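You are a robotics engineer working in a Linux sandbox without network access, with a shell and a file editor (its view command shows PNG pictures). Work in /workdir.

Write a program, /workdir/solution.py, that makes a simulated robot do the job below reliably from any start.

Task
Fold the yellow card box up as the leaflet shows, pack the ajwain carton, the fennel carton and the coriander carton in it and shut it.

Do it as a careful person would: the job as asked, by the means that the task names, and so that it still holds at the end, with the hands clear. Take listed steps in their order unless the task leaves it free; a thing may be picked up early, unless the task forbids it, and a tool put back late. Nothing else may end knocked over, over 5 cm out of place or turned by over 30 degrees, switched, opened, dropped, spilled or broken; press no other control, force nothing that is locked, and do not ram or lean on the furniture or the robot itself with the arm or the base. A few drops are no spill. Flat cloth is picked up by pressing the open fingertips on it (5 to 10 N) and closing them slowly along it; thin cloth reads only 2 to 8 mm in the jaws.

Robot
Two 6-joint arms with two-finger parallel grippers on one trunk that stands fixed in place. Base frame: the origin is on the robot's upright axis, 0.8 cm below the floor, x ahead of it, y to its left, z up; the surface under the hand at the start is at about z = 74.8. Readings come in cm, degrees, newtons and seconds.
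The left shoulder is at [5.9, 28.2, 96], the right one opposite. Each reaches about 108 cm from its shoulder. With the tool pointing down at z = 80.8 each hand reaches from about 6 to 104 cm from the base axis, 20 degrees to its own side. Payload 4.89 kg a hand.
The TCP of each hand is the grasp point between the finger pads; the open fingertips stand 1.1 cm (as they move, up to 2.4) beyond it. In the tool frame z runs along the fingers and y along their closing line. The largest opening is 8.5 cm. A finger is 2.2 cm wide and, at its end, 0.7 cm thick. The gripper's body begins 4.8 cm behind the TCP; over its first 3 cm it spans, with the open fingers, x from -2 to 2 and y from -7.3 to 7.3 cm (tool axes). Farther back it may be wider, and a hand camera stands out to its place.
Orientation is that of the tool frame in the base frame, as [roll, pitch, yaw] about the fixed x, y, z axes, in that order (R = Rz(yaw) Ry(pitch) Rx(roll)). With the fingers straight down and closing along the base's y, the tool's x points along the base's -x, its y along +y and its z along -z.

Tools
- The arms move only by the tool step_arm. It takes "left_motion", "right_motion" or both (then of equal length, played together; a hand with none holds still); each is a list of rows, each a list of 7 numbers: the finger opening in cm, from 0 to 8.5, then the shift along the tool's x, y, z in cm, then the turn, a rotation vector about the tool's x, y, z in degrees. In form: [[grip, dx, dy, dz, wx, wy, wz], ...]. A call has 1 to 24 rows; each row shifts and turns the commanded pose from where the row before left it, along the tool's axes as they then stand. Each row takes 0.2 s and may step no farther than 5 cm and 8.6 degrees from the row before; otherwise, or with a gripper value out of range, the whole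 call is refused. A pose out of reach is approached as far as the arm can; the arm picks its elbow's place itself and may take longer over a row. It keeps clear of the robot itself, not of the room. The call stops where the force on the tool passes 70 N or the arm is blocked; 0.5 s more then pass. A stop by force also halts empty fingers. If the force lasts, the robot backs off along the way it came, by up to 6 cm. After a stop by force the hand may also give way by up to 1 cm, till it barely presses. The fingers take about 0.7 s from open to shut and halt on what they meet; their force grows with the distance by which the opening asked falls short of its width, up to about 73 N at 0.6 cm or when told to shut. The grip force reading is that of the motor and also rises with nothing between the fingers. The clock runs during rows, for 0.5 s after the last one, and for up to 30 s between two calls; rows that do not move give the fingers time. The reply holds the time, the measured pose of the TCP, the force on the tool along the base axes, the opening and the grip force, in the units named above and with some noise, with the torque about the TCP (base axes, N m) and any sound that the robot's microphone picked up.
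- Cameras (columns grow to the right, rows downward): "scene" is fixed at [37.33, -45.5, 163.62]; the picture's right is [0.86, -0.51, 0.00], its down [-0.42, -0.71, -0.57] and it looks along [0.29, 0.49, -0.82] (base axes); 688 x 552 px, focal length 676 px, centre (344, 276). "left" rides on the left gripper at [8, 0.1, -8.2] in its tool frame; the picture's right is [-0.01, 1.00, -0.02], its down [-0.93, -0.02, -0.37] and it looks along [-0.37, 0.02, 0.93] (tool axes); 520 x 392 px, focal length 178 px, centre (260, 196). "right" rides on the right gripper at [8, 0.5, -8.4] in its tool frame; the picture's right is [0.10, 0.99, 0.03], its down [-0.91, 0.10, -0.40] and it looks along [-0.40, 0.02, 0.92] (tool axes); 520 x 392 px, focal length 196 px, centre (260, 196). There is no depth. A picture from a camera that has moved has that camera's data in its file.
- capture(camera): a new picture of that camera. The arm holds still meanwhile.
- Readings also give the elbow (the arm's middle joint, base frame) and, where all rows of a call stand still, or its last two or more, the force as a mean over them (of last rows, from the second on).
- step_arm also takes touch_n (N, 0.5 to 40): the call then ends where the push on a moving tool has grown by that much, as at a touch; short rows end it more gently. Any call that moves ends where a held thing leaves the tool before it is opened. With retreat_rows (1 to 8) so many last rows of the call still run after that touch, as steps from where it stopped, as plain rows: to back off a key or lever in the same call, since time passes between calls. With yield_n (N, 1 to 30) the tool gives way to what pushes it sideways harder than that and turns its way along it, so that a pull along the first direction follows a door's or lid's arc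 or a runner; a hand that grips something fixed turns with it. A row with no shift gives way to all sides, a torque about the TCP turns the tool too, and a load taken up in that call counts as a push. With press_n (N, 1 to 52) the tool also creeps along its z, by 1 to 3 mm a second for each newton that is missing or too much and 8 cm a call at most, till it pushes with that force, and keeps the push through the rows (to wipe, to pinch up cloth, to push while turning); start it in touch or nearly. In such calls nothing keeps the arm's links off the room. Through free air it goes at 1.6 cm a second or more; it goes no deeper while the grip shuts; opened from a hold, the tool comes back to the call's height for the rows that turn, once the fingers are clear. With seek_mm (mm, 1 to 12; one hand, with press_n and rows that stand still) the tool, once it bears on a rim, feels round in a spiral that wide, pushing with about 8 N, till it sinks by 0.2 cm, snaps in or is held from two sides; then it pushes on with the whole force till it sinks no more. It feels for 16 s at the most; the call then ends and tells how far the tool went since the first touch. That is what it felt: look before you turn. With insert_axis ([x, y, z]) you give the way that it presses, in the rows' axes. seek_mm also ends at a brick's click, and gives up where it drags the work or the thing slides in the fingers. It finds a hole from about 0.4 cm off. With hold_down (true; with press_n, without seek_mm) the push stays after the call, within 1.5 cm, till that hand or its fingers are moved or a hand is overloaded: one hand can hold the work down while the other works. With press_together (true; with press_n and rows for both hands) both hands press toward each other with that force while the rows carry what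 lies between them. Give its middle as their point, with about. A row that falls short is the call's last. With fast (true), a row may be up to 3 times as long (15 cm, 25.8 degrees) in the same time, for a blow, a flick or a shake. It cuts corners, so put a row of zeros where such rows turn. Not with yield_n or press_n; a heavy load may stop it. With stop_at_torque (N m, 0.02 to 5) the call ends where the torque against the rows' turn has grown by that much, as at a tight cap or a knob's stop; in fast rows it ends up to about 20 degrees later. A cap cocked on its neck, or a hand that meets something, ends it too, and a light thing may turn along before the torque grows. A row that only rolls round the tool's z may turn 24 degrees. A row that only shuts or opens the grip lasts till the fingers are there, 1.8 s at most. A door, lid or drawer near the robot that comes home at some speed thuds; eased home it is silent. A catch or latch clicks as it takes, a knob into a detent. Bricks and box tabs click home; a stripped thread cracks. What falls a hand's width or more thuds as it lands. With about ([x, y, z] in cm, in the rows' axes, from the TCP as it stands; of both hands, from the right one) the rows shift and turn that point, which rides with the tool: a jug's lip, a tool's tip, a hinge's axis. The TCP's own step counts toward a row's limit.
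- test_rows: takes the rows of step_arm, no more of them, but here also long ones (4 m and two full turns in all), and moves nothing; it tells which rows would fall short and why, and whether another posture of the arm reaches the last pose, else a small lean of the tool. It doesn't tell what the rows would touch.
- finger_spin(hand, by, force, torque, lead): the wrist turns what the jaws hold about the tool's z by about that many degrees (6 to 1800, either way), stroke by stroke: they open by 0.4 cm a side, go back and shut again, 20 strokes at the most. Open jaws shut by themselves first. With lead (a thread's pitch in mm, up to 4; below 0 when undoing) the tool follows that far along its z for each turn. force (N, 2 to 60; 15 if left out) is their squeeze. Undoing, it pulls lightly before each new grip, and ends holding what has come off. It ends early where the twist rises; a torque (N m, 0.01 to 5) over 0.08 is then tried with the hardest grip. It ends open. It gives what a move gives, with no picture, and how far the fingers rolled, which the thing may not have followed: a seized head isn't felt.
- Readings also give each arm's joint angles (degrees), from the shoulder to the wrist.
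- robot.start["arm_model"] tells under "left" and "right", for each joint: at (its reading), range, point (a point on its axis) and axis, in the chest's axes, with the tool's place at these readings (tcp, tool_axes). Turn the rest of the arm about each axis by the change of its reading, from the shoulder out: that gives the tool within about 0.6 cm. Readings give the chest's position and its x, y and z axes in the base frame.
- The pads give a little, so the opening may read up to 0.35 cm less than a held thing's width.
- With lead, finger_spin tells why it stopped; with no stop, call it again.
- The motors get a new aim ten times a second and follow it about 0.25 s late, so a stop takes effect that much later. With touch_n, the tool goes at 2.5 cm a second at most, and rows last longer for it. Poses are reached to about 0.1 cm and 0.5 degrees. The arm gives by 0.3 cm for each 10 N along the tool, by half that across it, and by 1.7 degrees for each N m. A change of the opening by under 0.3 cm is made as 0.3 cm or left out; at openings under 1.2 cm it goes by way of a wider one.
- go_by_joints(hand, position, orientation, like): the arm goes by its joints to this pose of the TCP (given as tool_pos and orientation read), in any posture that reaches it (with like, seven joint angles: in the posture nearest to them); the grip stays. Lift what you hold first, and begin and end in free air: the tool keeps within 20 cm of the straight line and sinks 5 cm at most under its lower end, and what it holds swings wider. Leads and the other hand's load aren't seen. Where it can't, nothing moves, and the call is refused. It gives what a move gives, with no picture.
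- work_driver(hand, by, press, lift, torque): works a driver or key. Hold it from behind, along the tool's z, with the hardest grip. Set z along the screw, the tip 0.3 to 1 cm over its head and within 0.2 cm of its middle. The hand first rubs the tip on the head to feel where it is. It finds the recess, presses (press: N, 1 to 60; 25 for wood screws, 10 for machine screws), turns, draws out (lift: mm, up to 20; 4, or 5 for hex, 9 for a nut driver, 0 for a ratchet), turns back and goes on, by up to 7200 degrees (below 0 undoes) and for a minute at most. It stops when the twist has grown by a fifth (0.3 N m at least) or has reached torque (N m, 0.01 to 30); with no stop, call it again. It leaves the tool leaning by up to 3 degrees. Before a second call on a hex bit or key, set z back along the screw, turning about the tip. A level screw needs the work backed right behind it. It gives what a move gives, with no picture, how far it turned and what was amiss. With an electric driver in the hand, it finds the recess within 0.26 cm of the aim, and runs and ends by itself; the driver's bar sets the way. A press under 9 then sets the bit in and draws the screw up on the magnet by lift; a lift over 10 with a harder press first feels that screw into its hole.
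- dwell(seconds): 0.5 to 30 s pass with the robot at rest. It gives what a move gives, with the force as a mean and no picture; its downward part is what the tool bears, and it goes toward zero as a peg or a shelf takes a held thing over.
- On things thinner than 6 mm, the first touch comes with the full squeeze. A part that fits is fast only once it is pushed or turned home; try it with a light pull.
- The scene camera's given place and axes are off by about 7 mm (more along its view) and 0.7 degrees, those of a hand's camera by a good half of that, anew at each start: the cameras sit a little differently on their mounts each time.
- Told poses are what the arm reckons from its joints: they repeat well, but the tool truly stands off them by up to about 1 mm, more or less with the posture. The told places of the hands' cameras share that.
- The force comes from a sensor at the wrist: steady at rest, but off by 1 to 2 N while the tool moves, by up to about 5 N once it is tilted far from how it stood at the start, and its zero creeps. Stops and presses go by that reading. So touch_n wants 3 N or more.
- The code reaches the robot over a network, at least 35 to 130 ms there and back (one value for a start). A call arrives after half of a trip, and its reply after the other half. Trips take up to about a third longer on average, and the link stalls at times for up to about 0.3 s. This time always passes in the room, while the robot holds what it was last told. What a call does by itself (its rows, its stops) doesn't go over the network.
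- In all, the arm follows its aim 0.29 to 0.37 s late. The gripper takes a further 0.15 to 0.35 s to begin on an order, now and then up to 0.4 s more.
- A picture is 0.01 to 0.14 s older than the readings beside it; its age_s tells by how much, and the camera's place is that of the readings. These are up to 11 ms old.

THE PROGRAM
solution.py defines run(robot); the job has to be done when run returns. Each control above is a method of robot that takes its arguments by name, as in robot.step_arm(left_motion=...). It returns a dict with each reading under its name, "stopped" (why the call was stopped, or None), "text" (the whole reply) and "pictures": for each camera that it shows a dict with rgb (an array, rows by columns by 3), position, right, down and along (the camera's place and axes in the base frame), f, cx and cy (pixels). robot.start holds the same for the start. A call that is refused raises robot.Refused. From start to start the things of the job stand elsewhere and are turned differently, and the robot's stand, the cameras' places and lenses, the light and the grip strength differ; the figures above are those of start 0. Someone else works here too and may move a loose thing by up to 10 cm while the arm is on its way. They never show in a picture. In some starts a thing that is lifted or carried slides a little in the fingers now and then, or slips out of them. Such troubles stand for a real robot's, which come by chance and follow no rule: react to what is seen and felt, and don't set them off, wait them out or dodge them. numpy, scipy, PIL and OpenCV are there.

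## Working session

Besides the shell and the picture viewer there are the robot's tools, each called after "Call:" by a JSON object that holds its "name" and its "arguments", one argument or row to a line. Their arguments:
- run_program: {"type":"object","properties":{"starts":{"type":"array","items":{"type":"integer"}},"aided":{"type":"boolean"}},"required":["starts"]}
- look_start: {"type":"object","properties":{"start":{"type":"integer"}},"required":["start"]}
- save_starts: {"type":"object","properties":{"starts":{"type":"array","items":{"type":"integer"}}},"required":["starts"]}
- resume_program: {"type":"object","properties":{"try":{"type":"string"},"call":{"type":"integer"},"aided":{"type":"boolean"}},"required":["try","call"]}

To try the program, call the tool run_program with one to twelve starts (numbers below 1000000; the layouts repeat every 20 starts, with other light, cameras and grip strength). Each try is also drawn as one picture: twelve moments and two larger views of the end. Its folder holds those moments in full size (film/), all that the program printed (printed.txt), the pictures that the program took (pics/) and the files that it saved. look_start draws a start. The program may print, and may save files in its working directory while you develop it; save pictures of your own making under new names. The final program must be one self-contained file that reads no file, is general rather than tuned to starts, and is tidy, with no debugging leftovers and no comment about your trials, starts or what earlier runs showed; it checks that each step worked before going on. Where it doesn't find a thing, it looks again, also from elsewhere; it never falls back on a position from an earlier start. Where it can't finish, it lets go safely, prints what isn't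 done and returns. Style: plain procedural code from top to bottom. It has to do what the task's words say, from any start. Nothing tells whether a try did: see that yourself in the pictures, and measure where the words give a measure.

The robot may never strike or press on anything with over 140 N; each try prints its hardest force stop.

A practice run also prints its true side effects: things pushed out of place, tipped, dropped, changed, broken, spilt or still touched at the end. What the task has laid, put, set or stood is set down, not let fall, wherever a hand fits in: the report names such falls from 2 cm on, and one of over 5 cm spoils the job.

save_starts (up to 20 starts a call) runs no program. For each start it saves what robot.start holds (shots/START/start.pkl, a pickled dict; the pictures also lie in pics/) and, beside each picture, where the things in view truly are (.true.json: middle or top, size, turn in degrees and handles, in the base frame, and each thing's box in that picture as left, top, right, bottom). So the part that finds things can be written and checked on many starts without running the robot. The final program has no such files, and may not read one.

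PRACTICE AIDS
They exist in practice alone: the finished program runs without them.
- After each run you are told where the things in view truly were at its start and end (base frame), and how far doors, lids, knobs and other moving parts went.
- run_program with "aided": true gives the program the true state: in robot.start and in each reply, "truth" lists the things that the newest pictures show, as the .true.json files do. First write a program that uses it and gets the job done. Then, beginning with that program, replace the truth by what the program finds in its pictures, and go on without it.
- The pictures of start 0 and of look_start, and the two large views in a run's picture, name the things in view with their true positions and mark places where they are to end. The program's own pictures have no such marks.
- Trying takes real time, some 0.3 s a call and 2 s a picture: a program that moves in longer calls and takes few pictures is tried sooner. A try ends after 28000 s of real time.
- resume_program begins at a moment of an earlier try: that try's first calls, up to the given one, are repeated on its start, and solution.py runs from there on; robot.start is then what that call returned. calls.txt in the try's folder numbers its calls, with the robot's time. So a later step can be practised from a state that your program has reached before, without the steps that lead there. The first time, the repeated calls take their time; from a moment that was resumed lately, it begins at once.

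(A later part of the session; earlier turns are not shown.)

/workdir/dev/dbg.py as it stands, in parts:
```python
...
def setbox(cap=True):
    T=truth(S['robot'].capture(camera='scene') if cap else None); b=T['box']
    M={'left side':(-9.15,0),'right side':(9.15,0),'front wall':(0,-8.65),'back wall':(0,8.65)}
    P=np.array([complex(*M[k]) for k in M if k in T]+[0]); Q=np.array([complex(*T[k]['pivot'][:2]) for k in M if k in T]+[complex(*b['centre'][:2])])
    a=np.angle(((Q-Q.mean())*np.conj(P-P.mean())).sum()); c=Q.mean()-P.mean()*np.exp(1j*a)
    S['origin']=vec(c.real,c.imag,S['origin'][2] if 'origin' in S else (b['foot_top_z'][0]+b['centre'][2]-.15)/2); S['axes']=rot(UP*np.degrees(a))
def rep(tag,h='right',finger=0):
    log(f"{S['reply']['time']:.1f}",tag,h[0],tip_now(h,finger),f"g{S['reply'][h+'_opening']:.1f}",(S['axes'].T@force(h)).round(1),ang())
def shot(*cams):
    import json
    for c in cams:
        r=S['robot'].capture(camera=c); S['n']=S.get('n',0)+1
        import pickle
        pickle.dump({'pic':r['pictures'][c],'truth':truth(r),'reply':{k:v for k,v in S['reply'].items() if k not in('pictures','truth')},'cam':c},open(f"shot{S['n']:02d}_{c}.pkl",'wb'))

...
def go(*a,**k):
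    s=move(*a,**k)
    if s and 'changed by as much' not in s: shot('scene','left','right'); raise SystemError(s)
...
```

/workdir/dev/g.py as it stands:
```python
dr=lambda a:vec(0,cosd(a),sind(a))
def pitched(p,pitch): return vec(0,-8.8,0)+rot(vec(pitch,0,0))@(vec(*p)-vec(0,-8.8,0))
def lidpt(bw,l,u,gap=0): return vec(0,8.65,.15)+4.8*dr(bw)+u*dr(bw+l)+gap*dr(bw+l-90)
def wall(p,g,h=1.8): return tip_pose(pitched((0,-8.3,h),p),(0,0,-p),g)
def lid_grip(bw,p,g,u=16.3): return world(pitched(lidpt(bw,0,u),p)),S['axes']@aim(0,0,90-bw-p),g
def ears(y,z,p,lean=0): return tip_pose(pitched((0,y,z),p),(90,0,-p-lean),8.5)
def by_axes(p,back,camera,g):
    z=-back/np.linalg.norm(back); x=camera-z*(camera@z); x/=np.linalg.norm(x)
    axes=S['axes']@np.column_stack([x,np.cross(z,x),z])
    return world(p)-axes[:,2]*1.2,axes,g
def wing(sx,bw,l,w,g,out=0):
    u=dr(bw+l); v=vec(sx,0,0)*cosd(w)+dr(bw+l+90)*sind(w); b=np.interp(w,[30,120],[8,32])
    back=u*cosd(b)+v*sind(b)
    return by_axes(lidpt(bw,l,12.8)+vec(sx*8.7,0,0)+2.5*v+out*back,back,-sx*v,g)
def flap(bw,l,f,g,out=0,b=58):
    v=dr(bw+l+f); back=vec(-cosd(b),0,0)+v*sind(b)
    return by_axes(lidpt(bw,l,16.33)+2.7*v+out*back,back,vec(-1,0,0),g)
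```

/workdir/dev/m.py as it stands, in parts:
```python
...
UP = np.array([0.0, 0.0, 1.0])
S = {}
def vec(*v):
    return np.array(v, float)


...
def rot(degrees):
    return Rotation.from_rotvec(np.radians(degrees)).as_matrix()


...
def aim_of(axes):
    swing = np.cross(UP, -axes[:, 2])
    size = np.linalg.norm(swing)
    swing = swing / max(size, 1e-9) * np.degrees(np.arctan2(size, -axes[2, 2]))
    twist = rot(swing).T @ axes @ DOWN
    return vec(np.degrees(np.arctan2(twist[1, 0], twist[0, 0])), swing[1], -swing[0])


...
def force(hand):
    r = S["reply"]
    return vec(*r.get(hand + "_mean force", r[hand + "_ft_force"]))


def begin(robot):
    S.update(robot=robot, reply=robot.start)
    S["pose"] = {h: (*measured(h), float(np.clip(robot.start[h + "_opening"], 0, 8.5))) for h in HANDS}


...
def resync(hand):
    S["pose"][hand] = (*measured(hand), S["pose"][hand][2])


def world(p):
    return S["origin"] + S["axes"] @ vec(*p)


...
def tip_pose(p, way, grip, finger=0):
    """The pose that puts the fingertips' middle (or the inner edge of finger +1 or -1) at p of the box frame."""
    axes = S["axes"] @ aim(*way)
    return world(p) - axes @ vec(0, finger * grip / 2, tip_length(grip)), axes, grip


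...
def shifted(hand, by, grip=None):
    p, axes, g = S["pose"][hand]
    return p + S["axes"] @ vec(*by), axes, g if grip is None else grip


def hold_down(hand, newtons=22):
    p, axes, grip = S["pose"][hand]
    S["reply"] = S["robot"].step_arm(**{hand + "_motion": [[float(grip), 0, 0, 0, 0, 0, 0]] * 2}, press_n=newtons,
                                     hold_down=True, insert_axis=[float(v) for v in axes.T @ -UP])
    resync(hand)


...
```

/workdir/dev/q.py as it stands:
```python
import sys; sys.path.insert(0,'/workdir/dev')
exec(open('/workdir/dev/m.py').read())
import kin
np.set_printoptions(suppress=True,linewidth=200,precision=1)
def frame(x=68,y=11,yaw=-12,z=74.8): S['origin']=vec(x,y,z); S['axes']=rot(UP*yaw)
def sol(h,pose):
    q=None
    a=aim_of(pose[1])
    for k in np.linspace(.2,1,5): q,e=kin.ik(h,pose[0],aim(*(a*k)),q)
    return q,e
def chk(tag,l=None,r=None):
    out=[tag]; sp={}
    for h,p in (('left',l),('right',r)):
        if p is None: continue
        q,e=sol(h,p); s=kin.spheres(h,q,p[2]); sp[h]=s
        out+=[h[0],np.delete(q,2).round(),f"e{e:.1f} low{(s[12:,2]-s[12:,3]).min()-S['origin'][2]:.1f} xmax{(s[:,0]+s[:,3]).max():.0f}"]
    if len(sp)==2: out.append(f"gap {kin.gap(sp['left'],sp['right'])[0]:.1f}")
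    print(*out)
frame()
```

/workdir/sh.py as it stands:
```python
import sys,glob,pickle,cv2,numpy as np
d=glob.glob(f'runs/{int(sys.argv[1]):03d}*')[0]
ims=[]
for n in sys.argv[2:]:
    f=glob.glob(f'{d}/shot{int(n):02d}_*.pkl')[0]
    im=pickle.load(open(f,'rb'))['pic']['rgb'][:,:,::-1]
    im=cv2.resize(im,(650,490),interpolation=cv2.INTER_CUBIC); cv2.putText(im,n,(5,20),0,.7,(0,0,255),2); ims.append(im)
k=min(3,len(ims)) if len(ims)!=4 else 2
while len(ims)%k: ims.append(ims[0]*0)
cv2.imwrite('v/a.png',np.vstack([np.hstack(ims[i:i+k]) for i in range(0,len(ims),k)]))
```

Call:
{"name": "resume_program", "arguments": {
  "try": "018_start0",
  "call": 123,
  "aided": true
}}

```text
start 0: the program crashed; ended at 294 s after 40 calls; force stops 0; side effects: seed box is still touched; picture: runs/028_start0/film.png
truly, at the start (base frame, cm): yellow card box middle [68.0, 10.9, 74.9], turned -12.0 degrees; ajwain carton middle [63.7, -15.2, 75.9], turned 126.0 degrees; yellow card box inside top [68.0, 11.0, 75.1], turned -12.0 degrees; fennel carton middle [72.9, -29.4, 75.9], turned 29.0 degrees; coriander carton middle [61.8, -26.1, 75.9], turned -106.0 degrees; yellow card box lid middle [72.5, 32.0, 74.9], turned to 0.0 degrees (shut 90.0, open 0.0); yellow card box back wall middle [70.3, 21.7, 74.9], turned to -0.0 degrees (shut 90.0, open 0.0); yellow card box left lid wing middle [62.2, 34.5, 74.9], turned to 0.0 degrees (shut 90.0, open 0.0); yellow card box left back ear middle [59.0, 24.1, 74.9], turned to 0.0 degrees (shut 90.0, open 0.0); yellow card box lid flap middle [74.6, 41.9, 74.9], turned to 0.0 degrees (shut 90.0, open 0.0); yellow card box right lid wing middle [82.9, 30.1, 74.9], turned to 0.0 degrees (shut 90.0, open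 0.0); yellow card box right back ear middle [81.6, 19.2, 74.9], turned to 0.0 degrees (shut 90.0, open 0.0); yellow card box left side middle [56.7, 13.3, 74.9], turned to 0.0 degrees (shut 90.0, open 0.0); yellow card box right side middle [79.3, 8.5, 74.9], turned to 0.0 degrees (shut 90.0, open 0.0); yellow card box front wall middle [65.7, 0.0, 74.9], turned to -0.0 degrees (shut 90.0, open 0.0); yellow card box left front ear middle [54.3, 2.3, 74.9], turned to -0.0 degrees (shut 90.0, open 0.0)
truly, at the end (base frame, cm): yellow card box middle [68.6, 11.0, 74.9], turned -12.0 degrees; ajwain carton middle [63.7, -15.2, 75.9], turned 126.0 degrees; yellow card box inside top [68.7, 11.1, 75.1], turned -12.0 degrees; fennel carton middle [72.9, -29.4, 75.9], turned 29.0 degrees; coriander carton middle [61.8, -26.1, 75.9], turned -106.0 degrees; yellow card box inner wall middle [67.0, 3.2, 77.4], turned to 90.6 degrees (shut 90.0, open 0.0); yellow card box front wall middle [66.8, 2.5, 77.3], turned to 89.4 degrees (shut 90.0, open 0.0); yellow card box wall top middle [66.9, 2.8, 79.7], turned to 88.5 degrees (shut 90.0, open 0.0); yellow card box left side middle [59.7, 12.9, 77.3], turned to 89.5 degrees (shut 90.0, open 0.0); yellow card box right side middle [77.6, 9.1, 77.3], turned to 89.3 degrees (shut 90.0, open 0.0); yellow card box left front ear middle [60.8, 4.1, 77.4], turned to 89.6 degrees (shut 90.0, open 0.0); yellow card box left back ear middle [64.0, 20.7, 77.3], turned to 85.0 degrees (shut 90.0, open 0.0); yellow card box right back ear middle [76.7, 18.0, 77.4], turned to 84.7 degrees (shut 90.0, open 0.0); yellow card box back wall middle [70.8, 21.4, 76.3], turned to 35.7 degrees (shut 90.0, open 0.0); yellow card box left lid wing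 middle [63.8, 31.9, 82.9], turned to 80.2 degrees (shut 90.0, open 0.0); yellow card box lid flap middle [74.6, 39.6, 85.2], turned to -1.1 degrees (shut 90.0, open 0.0)
truly, parts that move: yellow card box lid turns from 90 (shut) to 0 (open) degrees: 0 at the start, -1.3 to 18.9 on the way, -0.5 at the end; yellow card box back wall turns from 90 (shut) to 0 (open) degrees: -0 at the start, -0 to 88.8 on the way, 35.7 at the end; yellow card box left lid wing turns from 90 (shut) to 0 (open) degrees: 0 at the start, 0 to 135.6 on the way, 80.2 at the end; yellow card box left back ear turns from 90 (shut) to 0 (open) degrees: 0 at the start, 0 to 125.5 on the way, 85 at the end; yellow card box lid flap turns from 90 (shut) to 0 (open) degrees: 0 at the start, -11.5 to 0.2 on the way, -1.1 at the end; yellow card box right lid wing turns from 90 (shut) to 0 (open) degrees: 0 at the start, 0 to 0 on the way, 0 at the end; yellow card box right back ear turns from 90 (shut) to 0 (open) degrees: 0 at the start, 0 to 126.9 on the way, 84.7 at the end; yellow card box left side turns from 90 (shut) to 0 (open) degrees: 0 at the start, 0 to 90.6 on the way, 89.5 at the end
Traceback (most recent call last):
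  File "solution.py", line 291, in run
    setbox(False); bw,l=now('back wall'),now('lid')
                                         ~~~^^^^^^^
  File "solution.py", line 199, in now
    def now(k): return truth()[k]['now']
                       ~~~~~~~^^^
KeyError: 'lid'
```

```bash
cd /workdir && ./lg
```

```text
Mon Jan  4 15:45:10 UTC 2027
/workdir/runs/028_start0
TEXT ['heard: click, click']
228.4 press r [ 0.1  -7.86  5.06] g0.0 [-4.5 -1.5 21.6] fw=90 iw=90 lbe=69 lfe=90 ls=89 rbe=70 rs=90 wt=90 | [0.  0.  0.1] -12
230.8 wall r [ 0.03 -8.3   1.71] g1.0 [-0.9  0.6  0.3] fw=90 iw=91 lbe=69 lfe=90 ls=89 rbe=70 rs=90 wt=90 | [0.  0.  0.1] -12
237.1 pitched r [ 0.07 -8.96  1.79] g1.0 [1.5 2.7 0.5] fw=90 iw=91 lfe=90 ls=89 l=-1 rbe=70 rs=90 wt=90 | [ 0.1 -0.7  3.3] -12 TILT21
239.9 lid l [ 0.05 24.49 13.47] g0.3 [ 2.4  0.5 -2. ] fw=90 iw=91 lfe=90 ls=89 rs=90 wt=90 | [ 0.1 -0.7  3.4] -12 TILT21
243.8 behind r [ 0.16 10.15  8.71] g8.5 [1.  2.6 0.8] iw=91 lbe=69 ls=89 rbe=70 rs=90 wt=88 | [ 0.  -0.6  3.3] -12 TILT21
244.8 swept r [0.07 6.07 7.04] g8.5 [0.8 4.1 0.8] fw=89 iw=91 lbe=120 ls=89 rbe=122 rs=90 | [ 0.1 -0.7  3.2] -12 TILT21
246.3 down r [0.1  7.59 0.85] g8.5 [-0.7  1.2  3.5] bw=16 fw=89 iw=91 lbe=122 ls=89 l=6 rbe=124 rs=90 | [0.1 0.2 0.1] -12
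247.3 held r [0.12 7.6  0.84] g8.5 [-1.7 -1.3 11.3] bw=16 fw=89 iw=91 lbe=122 ls=89 l=7 rbe=124 rs=90 | [0.2 0.2 0.1] -12
248.8 42 l [ 0.05 22.59 12.44] g0.3 [ 3.8  3.4 -1.3] bw=37 fw=89 iw=91 lbe=122 ls=90 l=7 rbe=125 rs=90 | [0.2 0.2 0.1] -12
249.9 56 l [ 0.06 19.13 15.47] g0.3 [1.9 4.4 1.2] bw=52 fw=89 iw=91 lbe=122 ls=90 l=6 rbe=125 rs=90 | [0.2 0.2 0.1] -12
250.8 62 l [ 0.09 17.51 16.48] g0.3 [0.  4.2 0.4] bw=58 fw=89 iw=91 lbe=123 ls=90 l=5 rbe=126 rs=90 | [0.2 0.2 0.1] -12
254.8 eased l [ 0.13 24.94  9.49] g0.3 [5.1 5.6 2.1] bw=29 fw=89 iw=91 lbe=126 ls=91 l=2 rbe=127 rs=90 | [0.2 0.3 0.1] -12
257.4 out r [-0.01  0.04  7.27] g5.0 [1.1 2.6 0.2] bw=27 fw=89 iw=91 lbe=85 ls=91 l=4 rbe=85 rs=90 | [-0.1 -0.1  0.1] -12
259.7 hold r [-0.05  0.09  0.75] g5.1 [-1.2  1.9 16.8] bw=27 fw=89 iw=91 lbe=85 ls=91 l=3 rbe=85 rs=90 wt=88 | [-0.1  0.   0.1] -12
262.0 91 l [-0.01  8.24 18.72] g0.3 [-3.7  2.2  1.3] bw=88 fw=89 iw=91 lbe=89 ls=90 l=5 rbe=89 rs=90 wt=88 | [0.  0.  0.1] -12
271.4 free l [ 0.08 25.09 21.28] g7.0 [ 1.7  0.1 -1. ] bw=38 fw=89 iw=91 lbe=86 ls=90 rbe=86 rs=90 wt=88 | [0.  0.  0.1] -12
274.9 grip l [-10.96  21.5    9.9 ] g0.6 [ 2.3  1.  -1.1] bw=38 fw=89 iw=91 lbe=86 ls=90 rbe=86 rs=90 wt=88 | [0.  0.  0.1] -12
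277.0 48 l [-10.16  20.36  11.25] g0.3 [ 0.9 -2.2 -0.6] bw=32 fw=89 iw=91 lbe=85 llw=48 ls=90 l=8 rbe=85 rs=90 wt=88 | [0.  0.  0.1] -12
279.2 96 l [-8.3  20.01 11.5 ] g0.3 [ 1.1 -9.2 -0.9] bw=24 fw=89 iw=91 lbe=84 llw=96 ls=90 l=19 rbe=84 rs=90 wt=88 | [-0.   0.1  0.1] -12
281.4 146 l [-6.97 21.17 10.79] g0.6 [-4.2  0.5 -0.8] fw=89 iw=91 lbe=85 lfe=90 llw=135 ls=90 lf=-12 rbe=85 rs=89 wt=88 | [0.1 0.  0.3] -12 TILT1
293.8 free l [-9.33 24.85 19.38] g3.0 [ 1.3  0.8 -1. ] bw=36 fw=89 iw=91 lbe=85 lfe=90 llw=80 ls=90 lf=-1 rbe=85 rs=89 wt=88 | [0.2 0.  0.1] -12
```

```bash
cd /workdir
ls runs/028_start0; tail -22 runs/028_start0/calls.txt; python3 sh.py 28 5 7 8 9 12 13
```

```text
calls.txt
film
film.png
log.txt
pics
printed.txt
shot01_left.pkl
shot02_scene.pkl
shot03_right.pkl
shot04_right.pkl
shot05_scene.pkl
shot06_right.pkl
shot07_left.pkl
shot08_scene.pkl
shot09_left.pkl
shot10_left.pkl
shot11_left.pkl
shot12_left.pkl
shot13_scene.pkl
solution.py
142 257.4 s step_arm
143 257.5 s capture
144 258.6 s step_arm
145 259.7 s step_arm
146 262.0 s step_arm
147 262.0 s capture
148 262.1 s capture
149 267.6 s dwell
150 271.4 s step_arm
151 271.5 s capture
152 271.6 s capture
153 274.9 s step_arm
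154 274.9 s capture
155 277.0 s step_arm
156 277.1 s capture
157 279.2 s step_arm
158 279.2 s capture
159 281.4 s step_arm
160 281.5 s capture
161 290.1 s dwell
162 293.8 s step_arm
163 293.8 s capture
```

View /workdir/v/a.png

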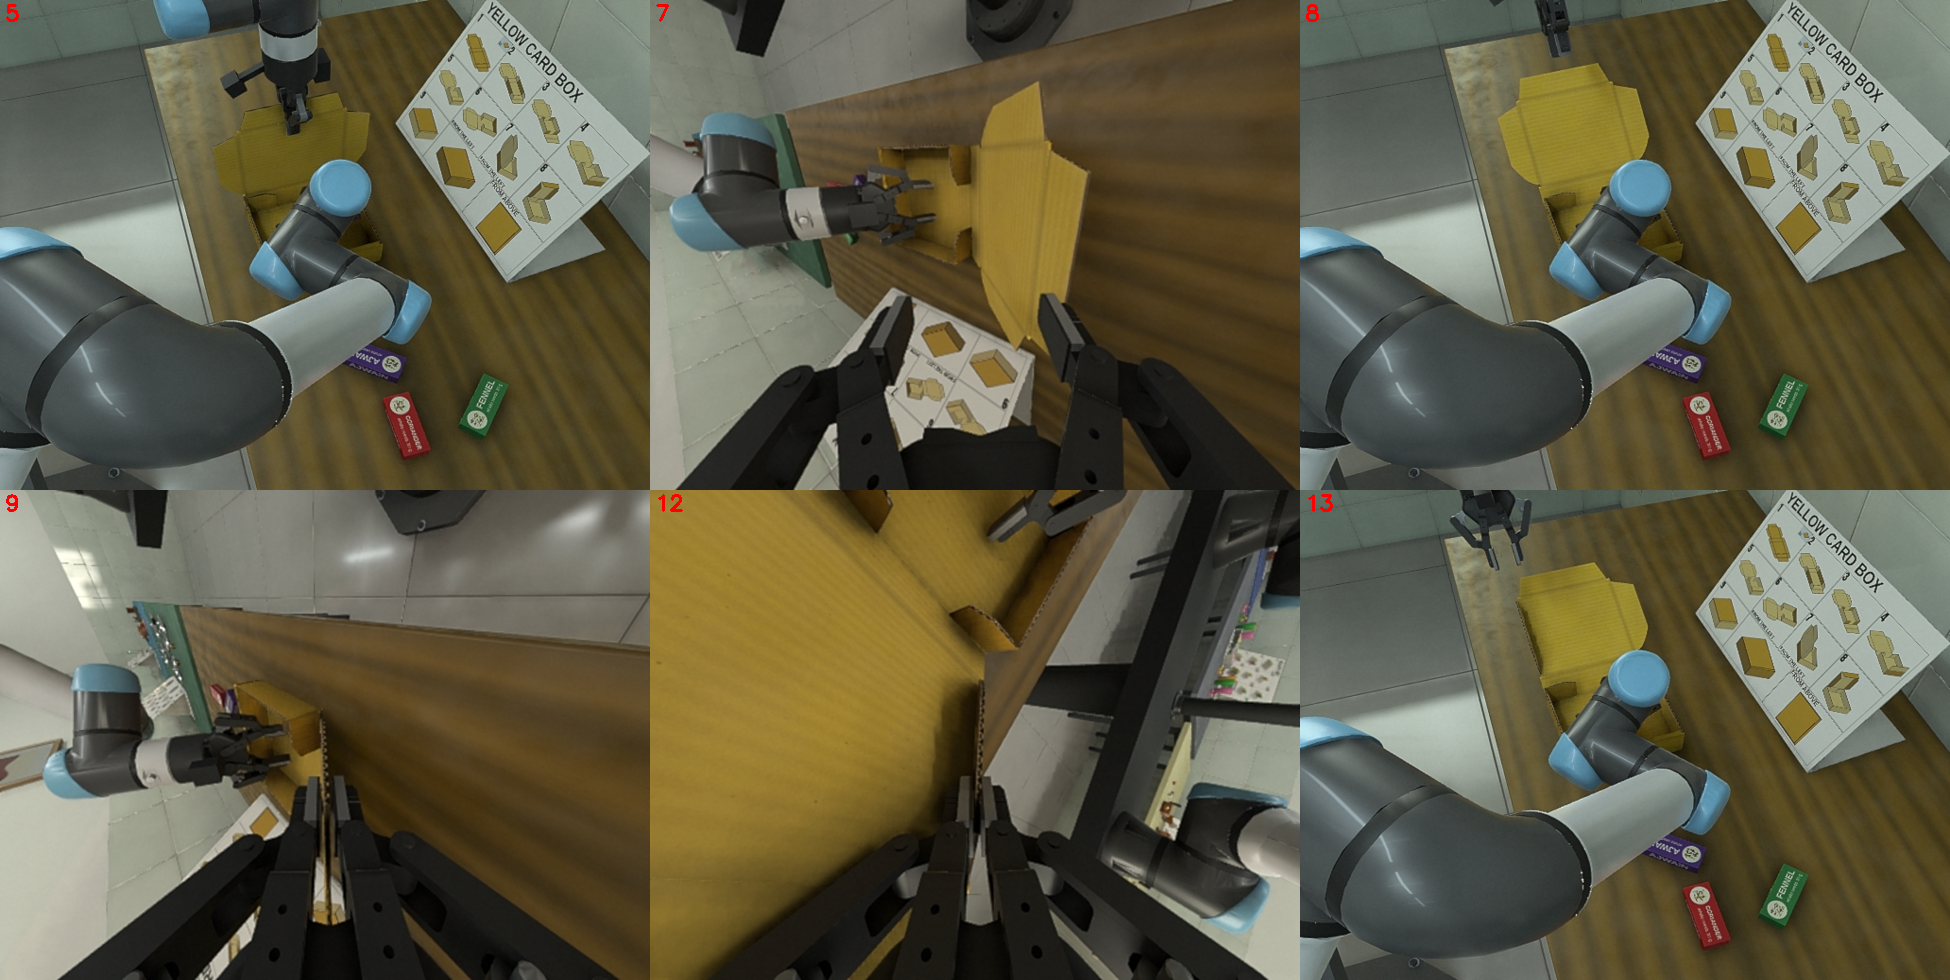

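```bash
cd /workdir && sed -i 's/b=np.interp(w,\[30,120\],\[8,32\])/b=30/' dev/g.py && cat >> dev/g.py <<'E'
def push(bw,l,gap=0,u=8):
    a=bw+l; lean=np.interp(a,[30,60,90,130,180],[66,65,50,30,20])
    P,ax,g=tip_pose(lidpt(bw,l,u,gap+.15),(-90,0,lean),5)
    return P+ax[:,0]*(1.1 if a+lean<180 else -1.1),ax,g
E
cat > dev/e22.py <<'E'
def run(robot):
    begin(robot); setbox()
    sx,bw,l=1,35.5,0
    go({'left':[wing(sx,bw,l,0,6,10),wing(sx,bw,l,0,6),wing(sx,bw,l,0,0)]}); shot('left'); rep('grip','left')
    for a0,a1 in ((8,48),(56,96),(104,140)):
        go({'left':[wing(sx,bw,l,w,0) for w in np.linspace(a0,a1,7)]}); shot('left'); rep(a1,'left')
    S['reply']=robot.dwell(seconds=14)
    go({'left':[wing(sx,bw,l,w,0) for w in np.linspace(133,82,9)]+[wing(sx,bw,l,82,3),wing(sx,bw,l,82,3,11)]}); shot('scene'); rep('free','left')
    b=105
    go({'left':[flap(bw,0,0,6,7,b)]}); shot('left')
    go({'left':[flap(bw,0,0,6,0,b),flap(bw,0,0,0,0,b)]}); rep('grip','left')
    resync('right'); go({'right':[shifted('right',(0,0,8)),tip_pose((0,-22,14),(90,0,-35),5)]})
    for a0,a1 in ((8,48),(56,96),(102,134)):
        go({'left':[flap(bw,0,f,0,0,b) for f in np.linspace(a0,a1,7)]}); shot('left'); rep(a1,'left')
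    S['reply']=robot.dwell(seconds=8); shot('scene')
    go({'left':[flap(bw,0,f,0,0,b) for f in np.linspace(127,80,8)]+[flap(bw,0,80,4,0,b),flap(bw,0,80,4,7,b)]}); shot('left'); rep('free','left'); setbox(False)
    way=(90,0,-40)
    go({'left':[tip_pose((0,32,25),(-45,0,20),5),tip_pose((0,34,18),(-90,0,55),5),push(bw,0,2.5,21),push(bw,0,2,14)],'right':[tip_pose((0,-7.7,11),way,5)]}); rep('under','left')
    go({'right':[tip_pose((0,-7.7,6.3),way,5)]}); hold_down('right',20); shot('right'); rep('hold')
    go({'left':[push(bw+5,0,0,14),push(55,0,0,12),push(63,0,0,10),push(72,2),push(80,5),push(90,8)]}); shot('right'); rep('90','left')
    go({'left':[push(90,15),push(90,25)]}); shot('scene','right'); rep('25','left')
    for l in (32,38,42,46,50,55,60,65):
        go({'left':[push(90,l)]}); rep(l,'left')
        if np.linalg.norm(force('left'))>18: break
    shot('left','scene','right')
E
./mk e22
```

```text
(no output)
```

Call:
{"name": "resume_program", "arguments": {
  "try": "028_start0",
  "call": 163,
  "aided": true
}}

```text
start 0: the program crashed; ended at 297 s after 5 calls; force stops 0; side effects: seed box is still touched; picture: runs/029_start0/film.png
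truly, at the start (base frame, cm): yellow card box middle [68.0, 10.9, 74.9], turned -12.0 degrees; ajwain carton middle [63.7, -15.2, 75.9], turned 126.0 degrees; yellow card box inside top [68.0, 11.0, 75.1], turned -12.0 degrees; fennel carton middle [72.9, -29.4, 75.9], turned 29.0 degrees; coriander carton middle [61.8, -26.1, 75.9], turned -106.0 degrees; yellow card box lid middle [72.5, 32.0, 74.9], turned to 0.0 degrees (shut 90.0, open 0.0); yellow card box back wall middle [70.3, 21.7, 74.9], turned to -0.0 degrees (shut 90.0, open 0.0); yellow card box left lid wing middle [62.2, 34.5, 74.9], turned to 0.0 degrees (shut 90.0, open 0.0); yellow card box left back ear middle [59.0, 24.1, 74.9], turned to 0.0 degrees (shut 90.0, open 0.0); yellow card box lid flap middle [74.6, 41.9, 74.9], turned to 0.0 degrees (shut 90.0, open 0.0); yellow card box right lid wing middle [82.9, 30.1, 74.9], turned to 0.0 degrees (shut 90.0, open 0.0); yellow card box right back ear middle [81.6, 19.2, 74.9], turned to 0.0 degrees (shut 90.0, open 0.0); yellow card box left side middle [56.7, 13.3, 74.9], turned to 0.0 degrees (shut 90.0, open 0.0); yellow card box right side middle [79.3, 8.5, 74.9], turned to 0.0 degrees (shut 90.0, open 0.0); yellow card box front wall middle [65.7, 0.0, 74.9], turned to -0.0 degrees (shut 90.0, open 0.0); yellow card box left front ear middle [54.3, 2.3, 74.9], turned to -0.0 degrees (shut 90.0, open 0.0)
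truly, at the end (base frame, cm): yellow card box middle [68.6, 11.0, 74.9], turned -12.0 degrees; ajwain carton middle [63.7, -15.2, 75.9], turned 126.0 degrees; yellow card box inside top [68.7, 11.1, 75.1], turned -12.0 degrees; fennel carton middle [72.9, -29.4, 75.9], turned 29.0 degrees; coriander carton middle [61.8, -26.1, 75.9], turned -106.0 degrees; yellow card box inner wall middle [67.0, 3.2, 77.4], turned to 90.6 degrees (shut 90.0, open 0.0); yellow card box front wall middle [66.8, 2.5, 77.3], turned to 89.4 degrees (shut 90.0, open 0.0); yellow card box wall top middle [66.9, 2.8, 79.7], turned to 88.5 degrees (shut 90.0, open 0.0); yellow card box left side middle [59.7, 12.9, 77.3], turned to 89.5 degrees (shut 90.0, open 0.0); yellow card box right side middle [77.6, 9.1, 77.3], turned to 89.3 degrees (shut 90.0, open 0.0); yellow card box lid flap middle [74.6, 39.6, 85.2], turned to -1.1 degrees (shut 90.0, open 0.0); yellow card box left back ear middle [64.0, 20.7, 77.3], turned to 85.0 degrees (shut 90.0, open 0.0); yellow card box right back ear middle [76.7, 18.0, 77.4], turned to 84.7 degrees (shut 90.0, open 0.0); yellow card box back wall middle [70.8, 21.4, 76.3], turned to 35.7 degrees (shut 90.0, open 0.0); yellow card box right lid wing middle [83.1, 28.7, 81.2], turned to 0.0 degrees (shut 90.0, open 0.0); yellow card box lid middle [72.7, 30.6, 81.1], turned to -11.4 degrees (shut 90.0, open 0.0)
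truly, parts that move: yellow card box lid turns from 90 (shut) to 0 (open) degrees: 0 at the start, -11.4 to 18.9 on the way, -11.4 at the end; yellow card box back wall turns from 90 (shut) to 0 (open) degrees: -0 at the start, -0 to 88.8 on the way, 35.7 at the end; yellow card box left lid wing turns from 90 (shut) to 0 (open) degrees: 0 at the start, 0 to 135.6 on the way, 80.2 at the end; yellow card box left back ear turns from 90 (shut) to 0 (open) degrees: 0 at the start, 0 to 125.5 on the way, 85 at the end; yellow card box lid flap turns from 90 (shut) to 0 (open) degrees: 0 at the start, -11.5 to 0.2 on the way, -1.1 at the end; yellow card box right lid wing turns from 90 (shut) to 0 (open) degrees: 0 at the start, 0 to 0 on the way, 0 at the end; yellow card box right back ear turns from 90 (shut) to 0 (open) degrees: 0 at the start, 0 to 126.9 on the way, 84.7 at the end; yellow card box left side turns from 90 (shut) to 0 (open) degrees: 0 at the start, 0 to 90.6 on the way, 89.5 at the end
Traceback (most recent call last):
  File "solution.py", line 273, in run
    go({'left':[wing(sx,bw,l,0,6,10),wing(sx,bw,l,0,6),wing(sx,bw,l,0,0)]}); shot('left'); rep('grip','left')
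    ~~^^^^^^^^^^^^^^^^^^^^^^^^^^^^^^^^^^^^^^^^^^^^^^^^^^^^^^^^^^^^^^^^^^^^^
  File "solution.py", line 198, in go
    if s and 'changed by as much' not in s: shot('scene','left','right'); raise SystemError(s)
                                                                          ^^^^^^^^^^^^^^^^^^^^
SystemError: out of reach, approached as far as the arm can: row 9 (row 9: joint 3 at its end (1 is at the shoulder); short by 1.0 cm and 3.0 degrees)
```

```bash
cd /workdir && ./lg
```

```text
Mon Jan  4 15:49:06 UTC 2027
/workdir/runs/029_start0
TEXT ['left hand out of reach, approached as far as the arm can: row 9 (row 9: joint 3 at its end (1 is at the shoulder); short by 1.0 cm and 3.0 degrees)']
SHORT out of reach, approached as far as the arm can: row 9 (row 9: joint 3 at its end (1 is at the shoulder); short by 1.0 cm and 3.0 degrees)
```

```bash
cd /workdir && sed -i 's/; b=30/; b=16/' dev/g.py && sed -i 's/go({.left.:\[wing(sx,bw,l,0,6,10),/go({"left":[shifted("left",(10,-1,2)),wing(sx,bw+6,l,0,6,8),wing(sx,bw,l,0,6,5),/' dev/e22.py && ./mk e22
```

```text
(no output)
```

Call:
{"name": "resume_program", "arguments": {
  "try": "028_start0",
  "call": 163,
  "aided": true
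}}

```text
start 0: the program crashed; ended at 298 s after 5 calls; force stops 0; side effects: seed box is still touched; picture: runs/030_start0/film.png
truly, at the start (base frame, cm): yellow card box middle [68.0, 10.9, 74.9], turned -12.0 degrees; ajwain carton middle [63.7, -15.2, 75.9], turned 126.0 degrees; yellow card box inside top [68.0, 11.0, 75.1], turned -12.0 degrees; fennel carton middle [72.9, -29.4, 75.9], turned 29.0 degrees; coriander carton middle [61.8, -26.1, 75.9], turned -106.0 degrees; yellow card box lid middle [72.5, 32.0, 74.9], turned to 0.0 degrees (shut 90.0, open 0.0); yellow card box back wall middle [70.3, 21.7, 74.9], turned to -0.0 degrees (shut 90.0, open 0.0); yellow card box left lid wing middle [62.2, 34.5, 74.9], turned to 0.0 degrees (shut 90.0, open 0.0); yellow card box left back ear middle [59.0, 24.1, 74.9], turned to 0.0 degrees (shut 90.0, open 0.0); yellow card box lid flap middle [74.6, 41.9, 74.9], turned to 0.0 degrees (shut 90.0, open 0.0); yellow card box right lid wing middle [82.9, 30.1, 74.9], turned to 0.0 degrees (shut 90.0, open 0.0); yellow card box right back ear middle [81.6, 19.2, 74.9], turned to 0.0 degrees (shut 90.0, open 0.0); yellow card box left side middle [56.7, 13.3, 74.9], turned to 0.0 degrees (shut 90.0, open 0.0); yellow card box right side middle [79.3, 8.5, 74.9], turned to 0.0 degrees (shut 90.0, open 0.0); yellow card box front wall middle [65.7, 0.0, 74.9], turned to -0.0 degrees (shut 90.0, open 0.0); yellow card box left front ear middle [54.3, 2.3, 74.9], turned to -0.0 degrees (shut 90.0, open 0.0)
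truly, at the end (base frame, cm): yellow card box middle [68.6, 11.0, 74.9], turned -12.0 degrees; ajwain carton middle [63.7, -15.2, 75.9], turned 126.0 degrees; yellow card box inside top [68.7, 11.1, 75.1], turned -12.0 degrees; fennel carton middle [72.9, -29.4, 75.9], turned 29.0 degrees; coriander carton middle [61.8, -26.1, 75.9], turned -106.0 degrees; yellow card box inner wall middle [67.0, 3.2, 77.4], turned to 90.6 degrees (shut 90.0, open 0.0); yellow card box front wall middle [66.8, 2.5, 77.3], turned to 89.4 degrees (shut 90.0, open 0.0); yellow card box wall top middle [66.9, 2.8, 79.7], turned to 88.5 degrees (shut 90.0, open 0.0); yellow card box left side middle [59.7, 12.9, 77.3], turned to 89.5 degrees (shut 90.0, open 0.0); yellow card box right side middle [77.6, 9.1, 77.3], turned to 89.3 degrees (shut 90.0, open 0.0); yellow card box left back ear middle [64.0, 20.7, 77.3], turned to 85.0 degrees (shut 90.0, open 0.0); yellow card box right back ear middle [76.7, 18.0, 77.4], turned to 84.7 degrees (shut 90.0, open 0.0); yellow card box back wall middle [70.8, 21.4, 76.3], turned to 35.7 degrees (shut 90.0, open 0.0); yellow card box lid flap middle [74.6, 39.6, 85.2], turned to -1.1 degrees (shut 90.0, open 0.0); yellow card box right lid wing middle [83.1, 28.7, 81.2], turned to 0.0 degrees (shut 90.0, open 0.0); yellow card box lid middle [72.7, 30.6, 81.1], turned to -11.4 degrees (shut 90.0, open 0.0)
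truly, parts that move: yellow card box lid turns from 90 (shut) to 0 (open) degrees: 0 at the start, -11.4 to 0 on the way, -11.4 at the end; yellow card box back wall turns from 90 (shut) to 0 (open) degrees: -0 at the start, -0 to 35.7 on the way, 35.7 at the end; yellow card box left lid wing turns from 90 (shut) to 0 (open) degrees: 0 at the start, 0 to 80.2 on the way, 80.2 at the end; yellow card box left back ear turns from 90 (shut) to 0 (open) degrees: 0 at the start, 0 to 85 on the way, 85 at the end; yellow card box lid flap turns from 90 (shut) to 0 (open) degrees: 0 at the start, -1.1 to 0 on the way, -1.1 at the end; yellow card box right lid wing turns from 90 (shut) to 0 (open) degrees: 0 at the start, 0 to 0 on the way, 0 at the end; yellow card box right back ear turns from 90 (shut) to 0 (open) degrees: 0 at the start, 0 to 84.7 on the way, 84.7 at the end; yellow card box left side turns from 90 (shut) to 0 (open) degrees: 0 at the start, 0 to 89.5 on the way, 89.5 at the end
Traceback (most recent call last):
  File "solution.py", line 273, in run
    go({"left":[shifted("left",(10,-1,2)),wing(sx,bw+6,l,0,6,8),wing(sx,bw,l,0,6,5),wing(sx,bw,l,0,6),wing(sx,bw,l,0,0)]}); shot('left'); rep('grip','left')
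    ~~^^^^^^^^^^^^^^^^^^^^^^^^^^^^^^^^^^^^^^^^^^^^^^^^^^^^^^^^^^^^^^^^^^^^^^^^^^^^^^^^^^^^^^^^^^^^^^^^^^^^^^^^^^^^^^^^^^^^
  File "solution.py", line 198, in go
    if s and 'changed by as much' not in s: shot('scene','left','right'); raise SystemError(s)
                                                                          ^^^^^^^^^^^^^^^^^^^^
SystemError: out of reach, approached as far as the arm can: row 13 (row 13: joint 3 at its end (1 is at the shoulder); short by 0.3 cm and 1.0 degrees)
```

```bash
cd /workdir && ./lg
```

```text
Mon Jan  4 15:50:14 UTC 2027
/workdir/runs/030_start0
TEXT ['left hand out of reach, approached as far as the arm can: row 13 (row 13: joint 3 at its end (1 is at the shoulder); short by 0.3 cm and 1.0 degrees)']
SHORT out of reach, approached as far as the arm can: row 13 (row 13: joint 3 at its end (1 is at the shoulder); short by 0.3 cm and 1.0 degrees)
```

```bash
cd /workdir && sed -i 's/; b=16/; b=28/' dev/g.py && cat >> dev/g.py <<'E'
def tilt_frame(p):
    S['flat']=(S['origin'],S['axes']); S['origin']=world(pitched((0,0,0),p)); S['axes']=S['axes']@rot(vec(p,0,0))
def flat_frame(): S['origin'],S['axes']=S['flat']
E
cat > /tmp/a.py <<'E'
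exec(open('/workdir/dev/q.py').read()); exec(open('/workdir/dev/g.py').read())
R=wall(28,.5); tilt_frame(28)
for sx in(-1,1):
  for w,o in ((0,9),(0,0),(45,0),(90,0),(140,0),(82,12)): p=wing(sx,38,0,w,.6,o); chk((sx,w,aim_of(p[1]).round()),p,R)
flat_frame()
for f,o in((0,7),(0,0),(134,0)): chk(f,flap(38,0,f,6,o,105),tip_pose((0,-22,14),(90,0,-35),5))
for a in ((38,0,2.5,21),(38,0,2,14)): chk(a,push(*a))
E
python3 /tmp/a.py
```

```text
(-1, 0, array([ -6., -24.,  28.])) l [-19. -11. 121. 125.  57. -21.] e0.0 low11.1 xmax59 r [ 17.  43.  96. 153.  66.  32.] e0.0 low4.0 xmax72 gap 32.3
(-1, 0, array([ -6., -24.,  28.])) l [-13.   0. 124. 143.  59. -13.] e0.0 low11.1 xmax62 r [ 17.  43.  96. 153.  66.  32.] e0.0 low4.0 xmax72 gap 24.5
(-1, 45, array([ 37., -18.,   7.])) l [  1.   3. 114. 135.  83.  39.] e0.0 low11.1 xmax63 r [ 17.  43.  96. 153.  66.  32.] e0.0 low4.0 xmax72 gap 23.2
(-1, 90, array([78., -1., -4.])) l [  6.  14.  94. 108.  94.  84.] e0.0 low11.1 xmax69 r [ 17.  43.  96. 153.  66.  32.] e0.0 low4.0 xmax72 gap 20.2
(-1, 140, array([124.,  22.,   0.])) l [  3.  28.  71.  78.  88. 127.] e0.0 low11.1 xmax79 r [ 17.  43.  96. 153.  66.  32.] e0.0 low4.0 xmax72 gap 21.6
(-1, 82, array([71., -4., -3.])) l [ 7.  7. 85. 96. 93. 78.] e0.0 low11.1 xmax67 r [ 17.  43.  96. 153.  66.  32.] e0.0 low4.0 xmax72 gap 26.3
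(1, 0, array([-18.,  33.,  16.])) l [ -8. 112.   2. -66.  66. -19.] e57.7 low-21.0 xmax89 r [ 17.  43.  96. 153.  66.  32.] e0.0 low4.0 xmax72 gap 22.5
(1, 0, array([-18.,  33.,  16.])) l [ -6. 112.   2. -66.  63. -19.] e54.6 low-21.0 xmax89 r [ 17.  43.  96. 153.  66.  32.] e0.0 low4.0 xmax72 gap 20.2
(1, 45, array([-61.,  20.,  -1.])) l [  6.  68.   2.  48.  89. -56.] e1.9 low11.1 xmax95 r [ 17.  43.  96. 153.  66.  32.] e0.0 low4.0 xmax72 gap 22.2
(1, 90, array([-102.,   -1.,   -4.])) l [  8.  38.  58.  96.  94. -94.] e0.0 low11.1 xmax86 r [ 17.  43.  96. 153.  66.  32.] e0.0 low4.0 xmax72 gap 22.4
(1, 140, array([-148.,  -20.,    9.])) l [   3.   25.   87.  132.   82. -143.] e0.0 low11.1 xmax83 r [ 17.  43.  96. 153.  66.  32.] e0.0 low4.0 xmax72 gap 22.4
(1, 82, array([-95.,   3.,  -4.])) l [  8.  47.  24.  67.  94. -86.] e0.0 low11.1 xmax87 r [ 17.  43.  96. 153.  66.  32.] e0.0 low4.0 xmax72 gap 29.6
0 l [-22.  58.  35.  46.  61. -54.] e0.0 low15.2 xmax92 r [  3.  23. 110. 143.  56. -71.] e0.0 low15.2 xmax69 gap 45.6
0 l [-19.  52.  53.  59.  59. -52.] e0.0 low15.2 xmax89 r [  3.  23. 110. 143.  56. -71.] e0.0 low15.2 xmax69 gap 45.4
134 l [ 16.  58.  58.  49. 159.  67.] e0.0 low10.8 xmax80 r [  3.  23. 110. 143.  56. -71.] e0.0 low15.2 xmax69 gap 14.2
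(38, 0, 2.5, 21) l [ -27.   53.   60.   58.   45. -153.] e0.0 low7.2 xmax84
(38, 0, 2, 14) l [ -24.   51.   69.   68.   42. -150.] e0.0 low3.3 xmax83
```

```bash
cd /workdir && cat >> dev/g.py <<'E'
def yaw_frame(a):
    c=world((0,-8.3,0)); S['axes']=S['axes']@rot(UP*a); S['origin']=c-S['axes']@vec(0,-8.3,0)
E
cat > /tmp/a.py <<'E'
exec(open('/workdir/dev/q.py').read()); exec(open('/workdir/dev/g.py').read())
for ya,pi in ((22,0),(22,20),(30,0),(30,20)):
  frame(); yaw_frame(ya)
  R=wall(pi,.5); tilt_frame(pi)
  for sx,w,o in ((1,0,8),(1,0,0),(1,45,0),(-1,0,9),(-1,140,0)): p=wing(sx,38,0,w,.6,o); chk((ya,pi,sx,w,aim_of(p[1]).round()),p,R if w==0 and sx==1 and o else None)
E
python3 /tmp/a.py
```

```text
(22, 0, 1, 0, array([-4., 23., 52.])) l [-23.  53.  52.  56.  55. -43.] e0.0 low15.2 xmax89 r [ 26.  47.  76. 123.  90.  16.] e0.0 low9.5 xmax73 gap 31.4
(22, 0, 1, 0, array([-4., 23., 52.])) l [-20.  49.  66.  68.  53. -40.] e0.0 low12.6 xmax86
(22, 0, 1, 45, array([-44.,  15.,  33.])) l [-15.  38.  78.  91.  63. -66.] e0.0 low15.2 xmax83
(22, 0, -1, 0, array([ 24., -40.,  41.])) l [-54. -19. 157. 123.  34. -38.] e0.0 low15.2 xmax46
(22, 0, -1, 140, array([140.,  16.,  35.])) l [-18.  19. 109. 100.  63. 115.] e0.0 low15.2 xmax67
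(22, 20, 1, 0, array([ 2., 24., 34.])) l [-14.  47.  40.  54.  64. -20.] e0.0 low12.2 xmax91 r [ 19.  45.  85. 133.  70.   9.] e0.0 low5.8 xmax74 gap 31.4
(22, 20, 1, 0, array([ 2., 24., 34.])) l [-11.  42.  59.  68.  63. -17.] e0.0 low12.2 xmax88
(22, 20, 1, 45, array([-41.,  17.,  14.])) l [ -4.  36.  64.  81.  77. -47.] e0.0 low12.2 xmax85
(22, 20, -1, 0, array([ 18., -34.,  24.])) l [-24. -32. 144. 137.  56.   2.] e0.0 low12.2 xmax47
(22, 20, -1, 140, array([144.,  19.,  16.])) l [ -3.  15.  96.  91.  75. 138.] e0.0 low12.2 xmax69
(30, 0, 1, 0, array([ 4., 16., 55.])) l [-27.  42.  73.  68.  52. -40.] e0.0 low15.2 xmax80 r [ 26.  47.  76. 123.  90.   8.] e0.0 low9.5 xmax73 gap 31.4
(30, 0, 1, 0, array([ 4., 16., 55.])) l [-23.  41.  83.  79.  49. -36.] e0.0 low12.6 xmax78
(30, 0, 1, 45, array([-36.,  10.,  35.])) l [-18.  31.  92. 100.  60. -60.] e0.0 low15.2 xmax76
(30, 0, -1, 0, array([ 32., -45.,  35.])) l [-63. -54. 164.  94.  35. -40.] e0.4 low15.2 xmax42
(30, 0, -1, 140, array([148.,  11.,  37.])) l [-18.  13. 119. 107.  60. 123.] e0.0 low15.2 xmax63
(30, 20, 1, 0, array([10., 19., 37.])) l [-17.  36.  60.  65.  61. -15.] e0.0 low12.2 xmax84 r [ 19.  46.  82. 128.  70.   1.] e0.0 low5.8 xmax74 gap 31.4
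(30, 20, 1, 0, array([10., 19., 37.])) l [-14.  34.  74.  77.  60. -12.] e0.0 low12.2 xmax82
(30, 20, 1, 45, array([-33.,  15.,  16.])) l [ -6.  30.  75.  87.  75. -41.] e0.0 low12.2 xmax81
(30, 20, -1, 0, array([ 26., -37.,  19.])) l [-14. -39. 148. 143.  64.  20.] e0.0 low12.2 xmax44
(30, 20, -1, 140, array([152.,  16.,  18.])) l [ -3.  10. 103.  95.  73. 146.] e0.0 low12.2 xmax65
```

```bash
cd /workdir && cat > dev/e23.py <<'E'
def twist(sx,bw,wait):
    l=0
    go({'left':[wing(sx,bw,l,0,6,6),wing(sx,bw,l,0,6),wing(sx,bw,l,0,0)]}); shot('left'); rep('grip','left')
    for a0,a1 in ((8,96),(104,139)):
        go({'left':[wing(sx,bw,l,w,0) for w in np.linspace(a0,a1,int((a1-a0)/8+2))]}); shot('right'); rep(a1,'left')
    S['reply']=S['robot'].dwell(seconds=wait)
    go({'left':[wing(sx,bw,l,w,0) for w in np.linspace(133,82,9)]+[wing(sx,bw,l,82,3),wing(sx,bw,l,82,3,9)]}); shot('scene'); rep('free','left')
def run(robot):
    begin(robot); setbox()
    bw=38
    twist(-1,bw,8)
    resync('right'); go({'right':[shifted('right',(0,0,8)),wall(0,4,8),wall(0,4),wall(0,.5)],'left':[shifted('left',(10,0,5))]})
    path=[]
    for k in range(4): yaw_frame(5.5); path.append(wall(0,.5))
    go({'right':path}); hold_down('right',12); shot('left'); rep('yawed'); setbox(False)
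    twist(1,bw,16)
    b=100
    go({'left':[flap(bw+8,0,0,6,7,b),flap(bw,0,0,6,7,b)]}); shot('left'); setbox(False)
    go({'left':[flap(bw,0,0,6,0,b),flap(bw,0,0,0,0,b)]}); rep('grip','left')
    resync('right'); go({'right':[wall(0,4),wall(0,4,9),tip_pose((0,-22,14),(90,0,-35),5)]})
    for a0,a1 in ((8,48),(56,96),(102,134)):
        go({'left':[flap(bw,0,f,0,0,b) for f in np.linspace(a0,a1,7)]}); shot('left'); rep(a1,'left')
    S['reply']=robot.dwell(seconds=8); shot('scene')
    go({'left':[flap(bw,0,f,0,0,b) for f in np.linspace(127,80,8)]+[flap(bw,0,80,4,0,b),flap(bw,0,80,4,7,b)]}); shot('left'); rep('free','left'); setbox(False)
    way=(90,0,-40)
    go({'left':[tip_pose((0,32,25),(-45,0,20),5),tip_pose((0,34,18),(-90,0,55),5),push(bw,0,2.5,21),push(bw,0,2,14)],'right':[tip_pose((0,-7.7,11),way,5)]}); rep('under','left')
    go({'right':[tip_pose((0,-7.7,6.3),way,5)]}); hold_down('right',20); shot('right'); rep('hold')
    go({'left':[push(bw+5,0,0,14),push(55,0,0,12),push(63,0,0,10),push(72,2),push(80,5),push(90,8)]}); shot('right'); rep('90','left')
    go({'left':[push(90,15),push(90,25)]}); shot('scene','right'); rep('25','left')
    for l in (32,38,42,46,50,55,60,65):
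        go({'left':[push(90,l)]}); rep(l,'left')
        if np.linalg.norm(force('left'))>18: break
    shot('left','scene','right')
E
cat > /tmp/a.py <<'E'
exec(open('/workdir/dev/q.py').read()); exec(open('/workdir/dev/g.py').read())
yaw_frame(22)
for b in (90,100):
 for f,o in((0,7),(0,0),(100,0),(120,0),(134,0)): chk(f,flap(38,0,f,6,o,b),tip_pose((0,-22,14),(90,0,-35),5))
for a in ((38,0,2.5,21),(38,0,2,14),(90,60)): chk(a,push(*a),tip_pose((0,-7.7,5.7),(90,0,-40),5))
E
python3 /tmp/a.py; ./mk e23
```

```text
0 l [-38.  16. 109.  94.  46. -40.] e0.0 low15.2 xmax64 r [  3.  32.  90. 117.  55. -99.] e0.0 low15.2 xmax77 gap 47.6
0 l [-32.  19. 114. 107.  43. -33.] e0.0 low15.2 xmax65 r [  3.  32.  90. 117.  55. -99.] e0.0 low15.2 xmax77 gap 46.3
100 l [ 13.  30.  95. 102. 133.  32.] e0.0 low15.2 xmax69 r [  3.  32.  90. 117.  55. -99.] e0.0 low15.2 xmax77 gap 21.9
120 l [ 17.  40.  86.  78. 146.  53.] e0.0 low14.0 xmax70 r [  3.  32.  90. 117.  55. -99.] e0.0 low15.2 xmax77 gap 15.5
134 l [ 18.  49.  77.  52. 151.  75.] e0.0 low10.8 xmax72 r [  3.  32.  90. 117.  55. -99.] e0.0 low15.2 xmax77 gap 13.1
0 l [-35.  22.  98.  82.  51. -44.] e0.0 low15.2 xmax67 r [  3.  32.  90. 117.  55. -99.] e0.0 low15.2 xmax77 gap 47.2
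0 l [-30.  23. 105.  93.  48. -39.] e0.0 low15.2 xmax67 r [  3.  32.  90. 117.  55. -99.] e0.0 low15.2 xmax77 gap 46.3
100 l [ 11.  34.  86.  87. 128.  37.] e0.0 low15.2 xmax73 r [  3.  32.  90. 117.  55. -99.] e0.0 low15.2 xmax77 gap 22.5
120 l [ 15.  44.  76.  65. 139.  59.] e0.0 low13.9 xmax74 r [  3.  32.  90. 117.  55. -99.] e0.0 low15.2 xmax77 gap 16.4
134 l [ 16.  53.  67.  44. 143.  78.] e0.0 low10.8 xmax76 r [  3.  32.  90. 117.  55. -99.] e0.0 low15.2 xmax77 gap 13.3
(38, 0, 2.5, 21) l [ -39.   26.  110.   88.   37. -144.] e0.0 low7.2 xmax65 r [ 13.  44.  89. 136.  50. -86.] e0.0 low6.3 xmax74 gap 38.8
(38, 0, 2, 14) l [ -34.   30.  114.  102.   33. -137.] e0.0 low3.3 xmax66 r [ 13.  44.  89. 136.  50. -86.] e0.0 low6.3 xmax74 gap 32.5
(90, 60) l [  3.  28. 108. 142.  65. -75.] e0.0 low12.4 xmax71 r [ 13.  44.  89. 136.  50. -86.] e0.0 low6.3 xmax74 gap 10.0
```

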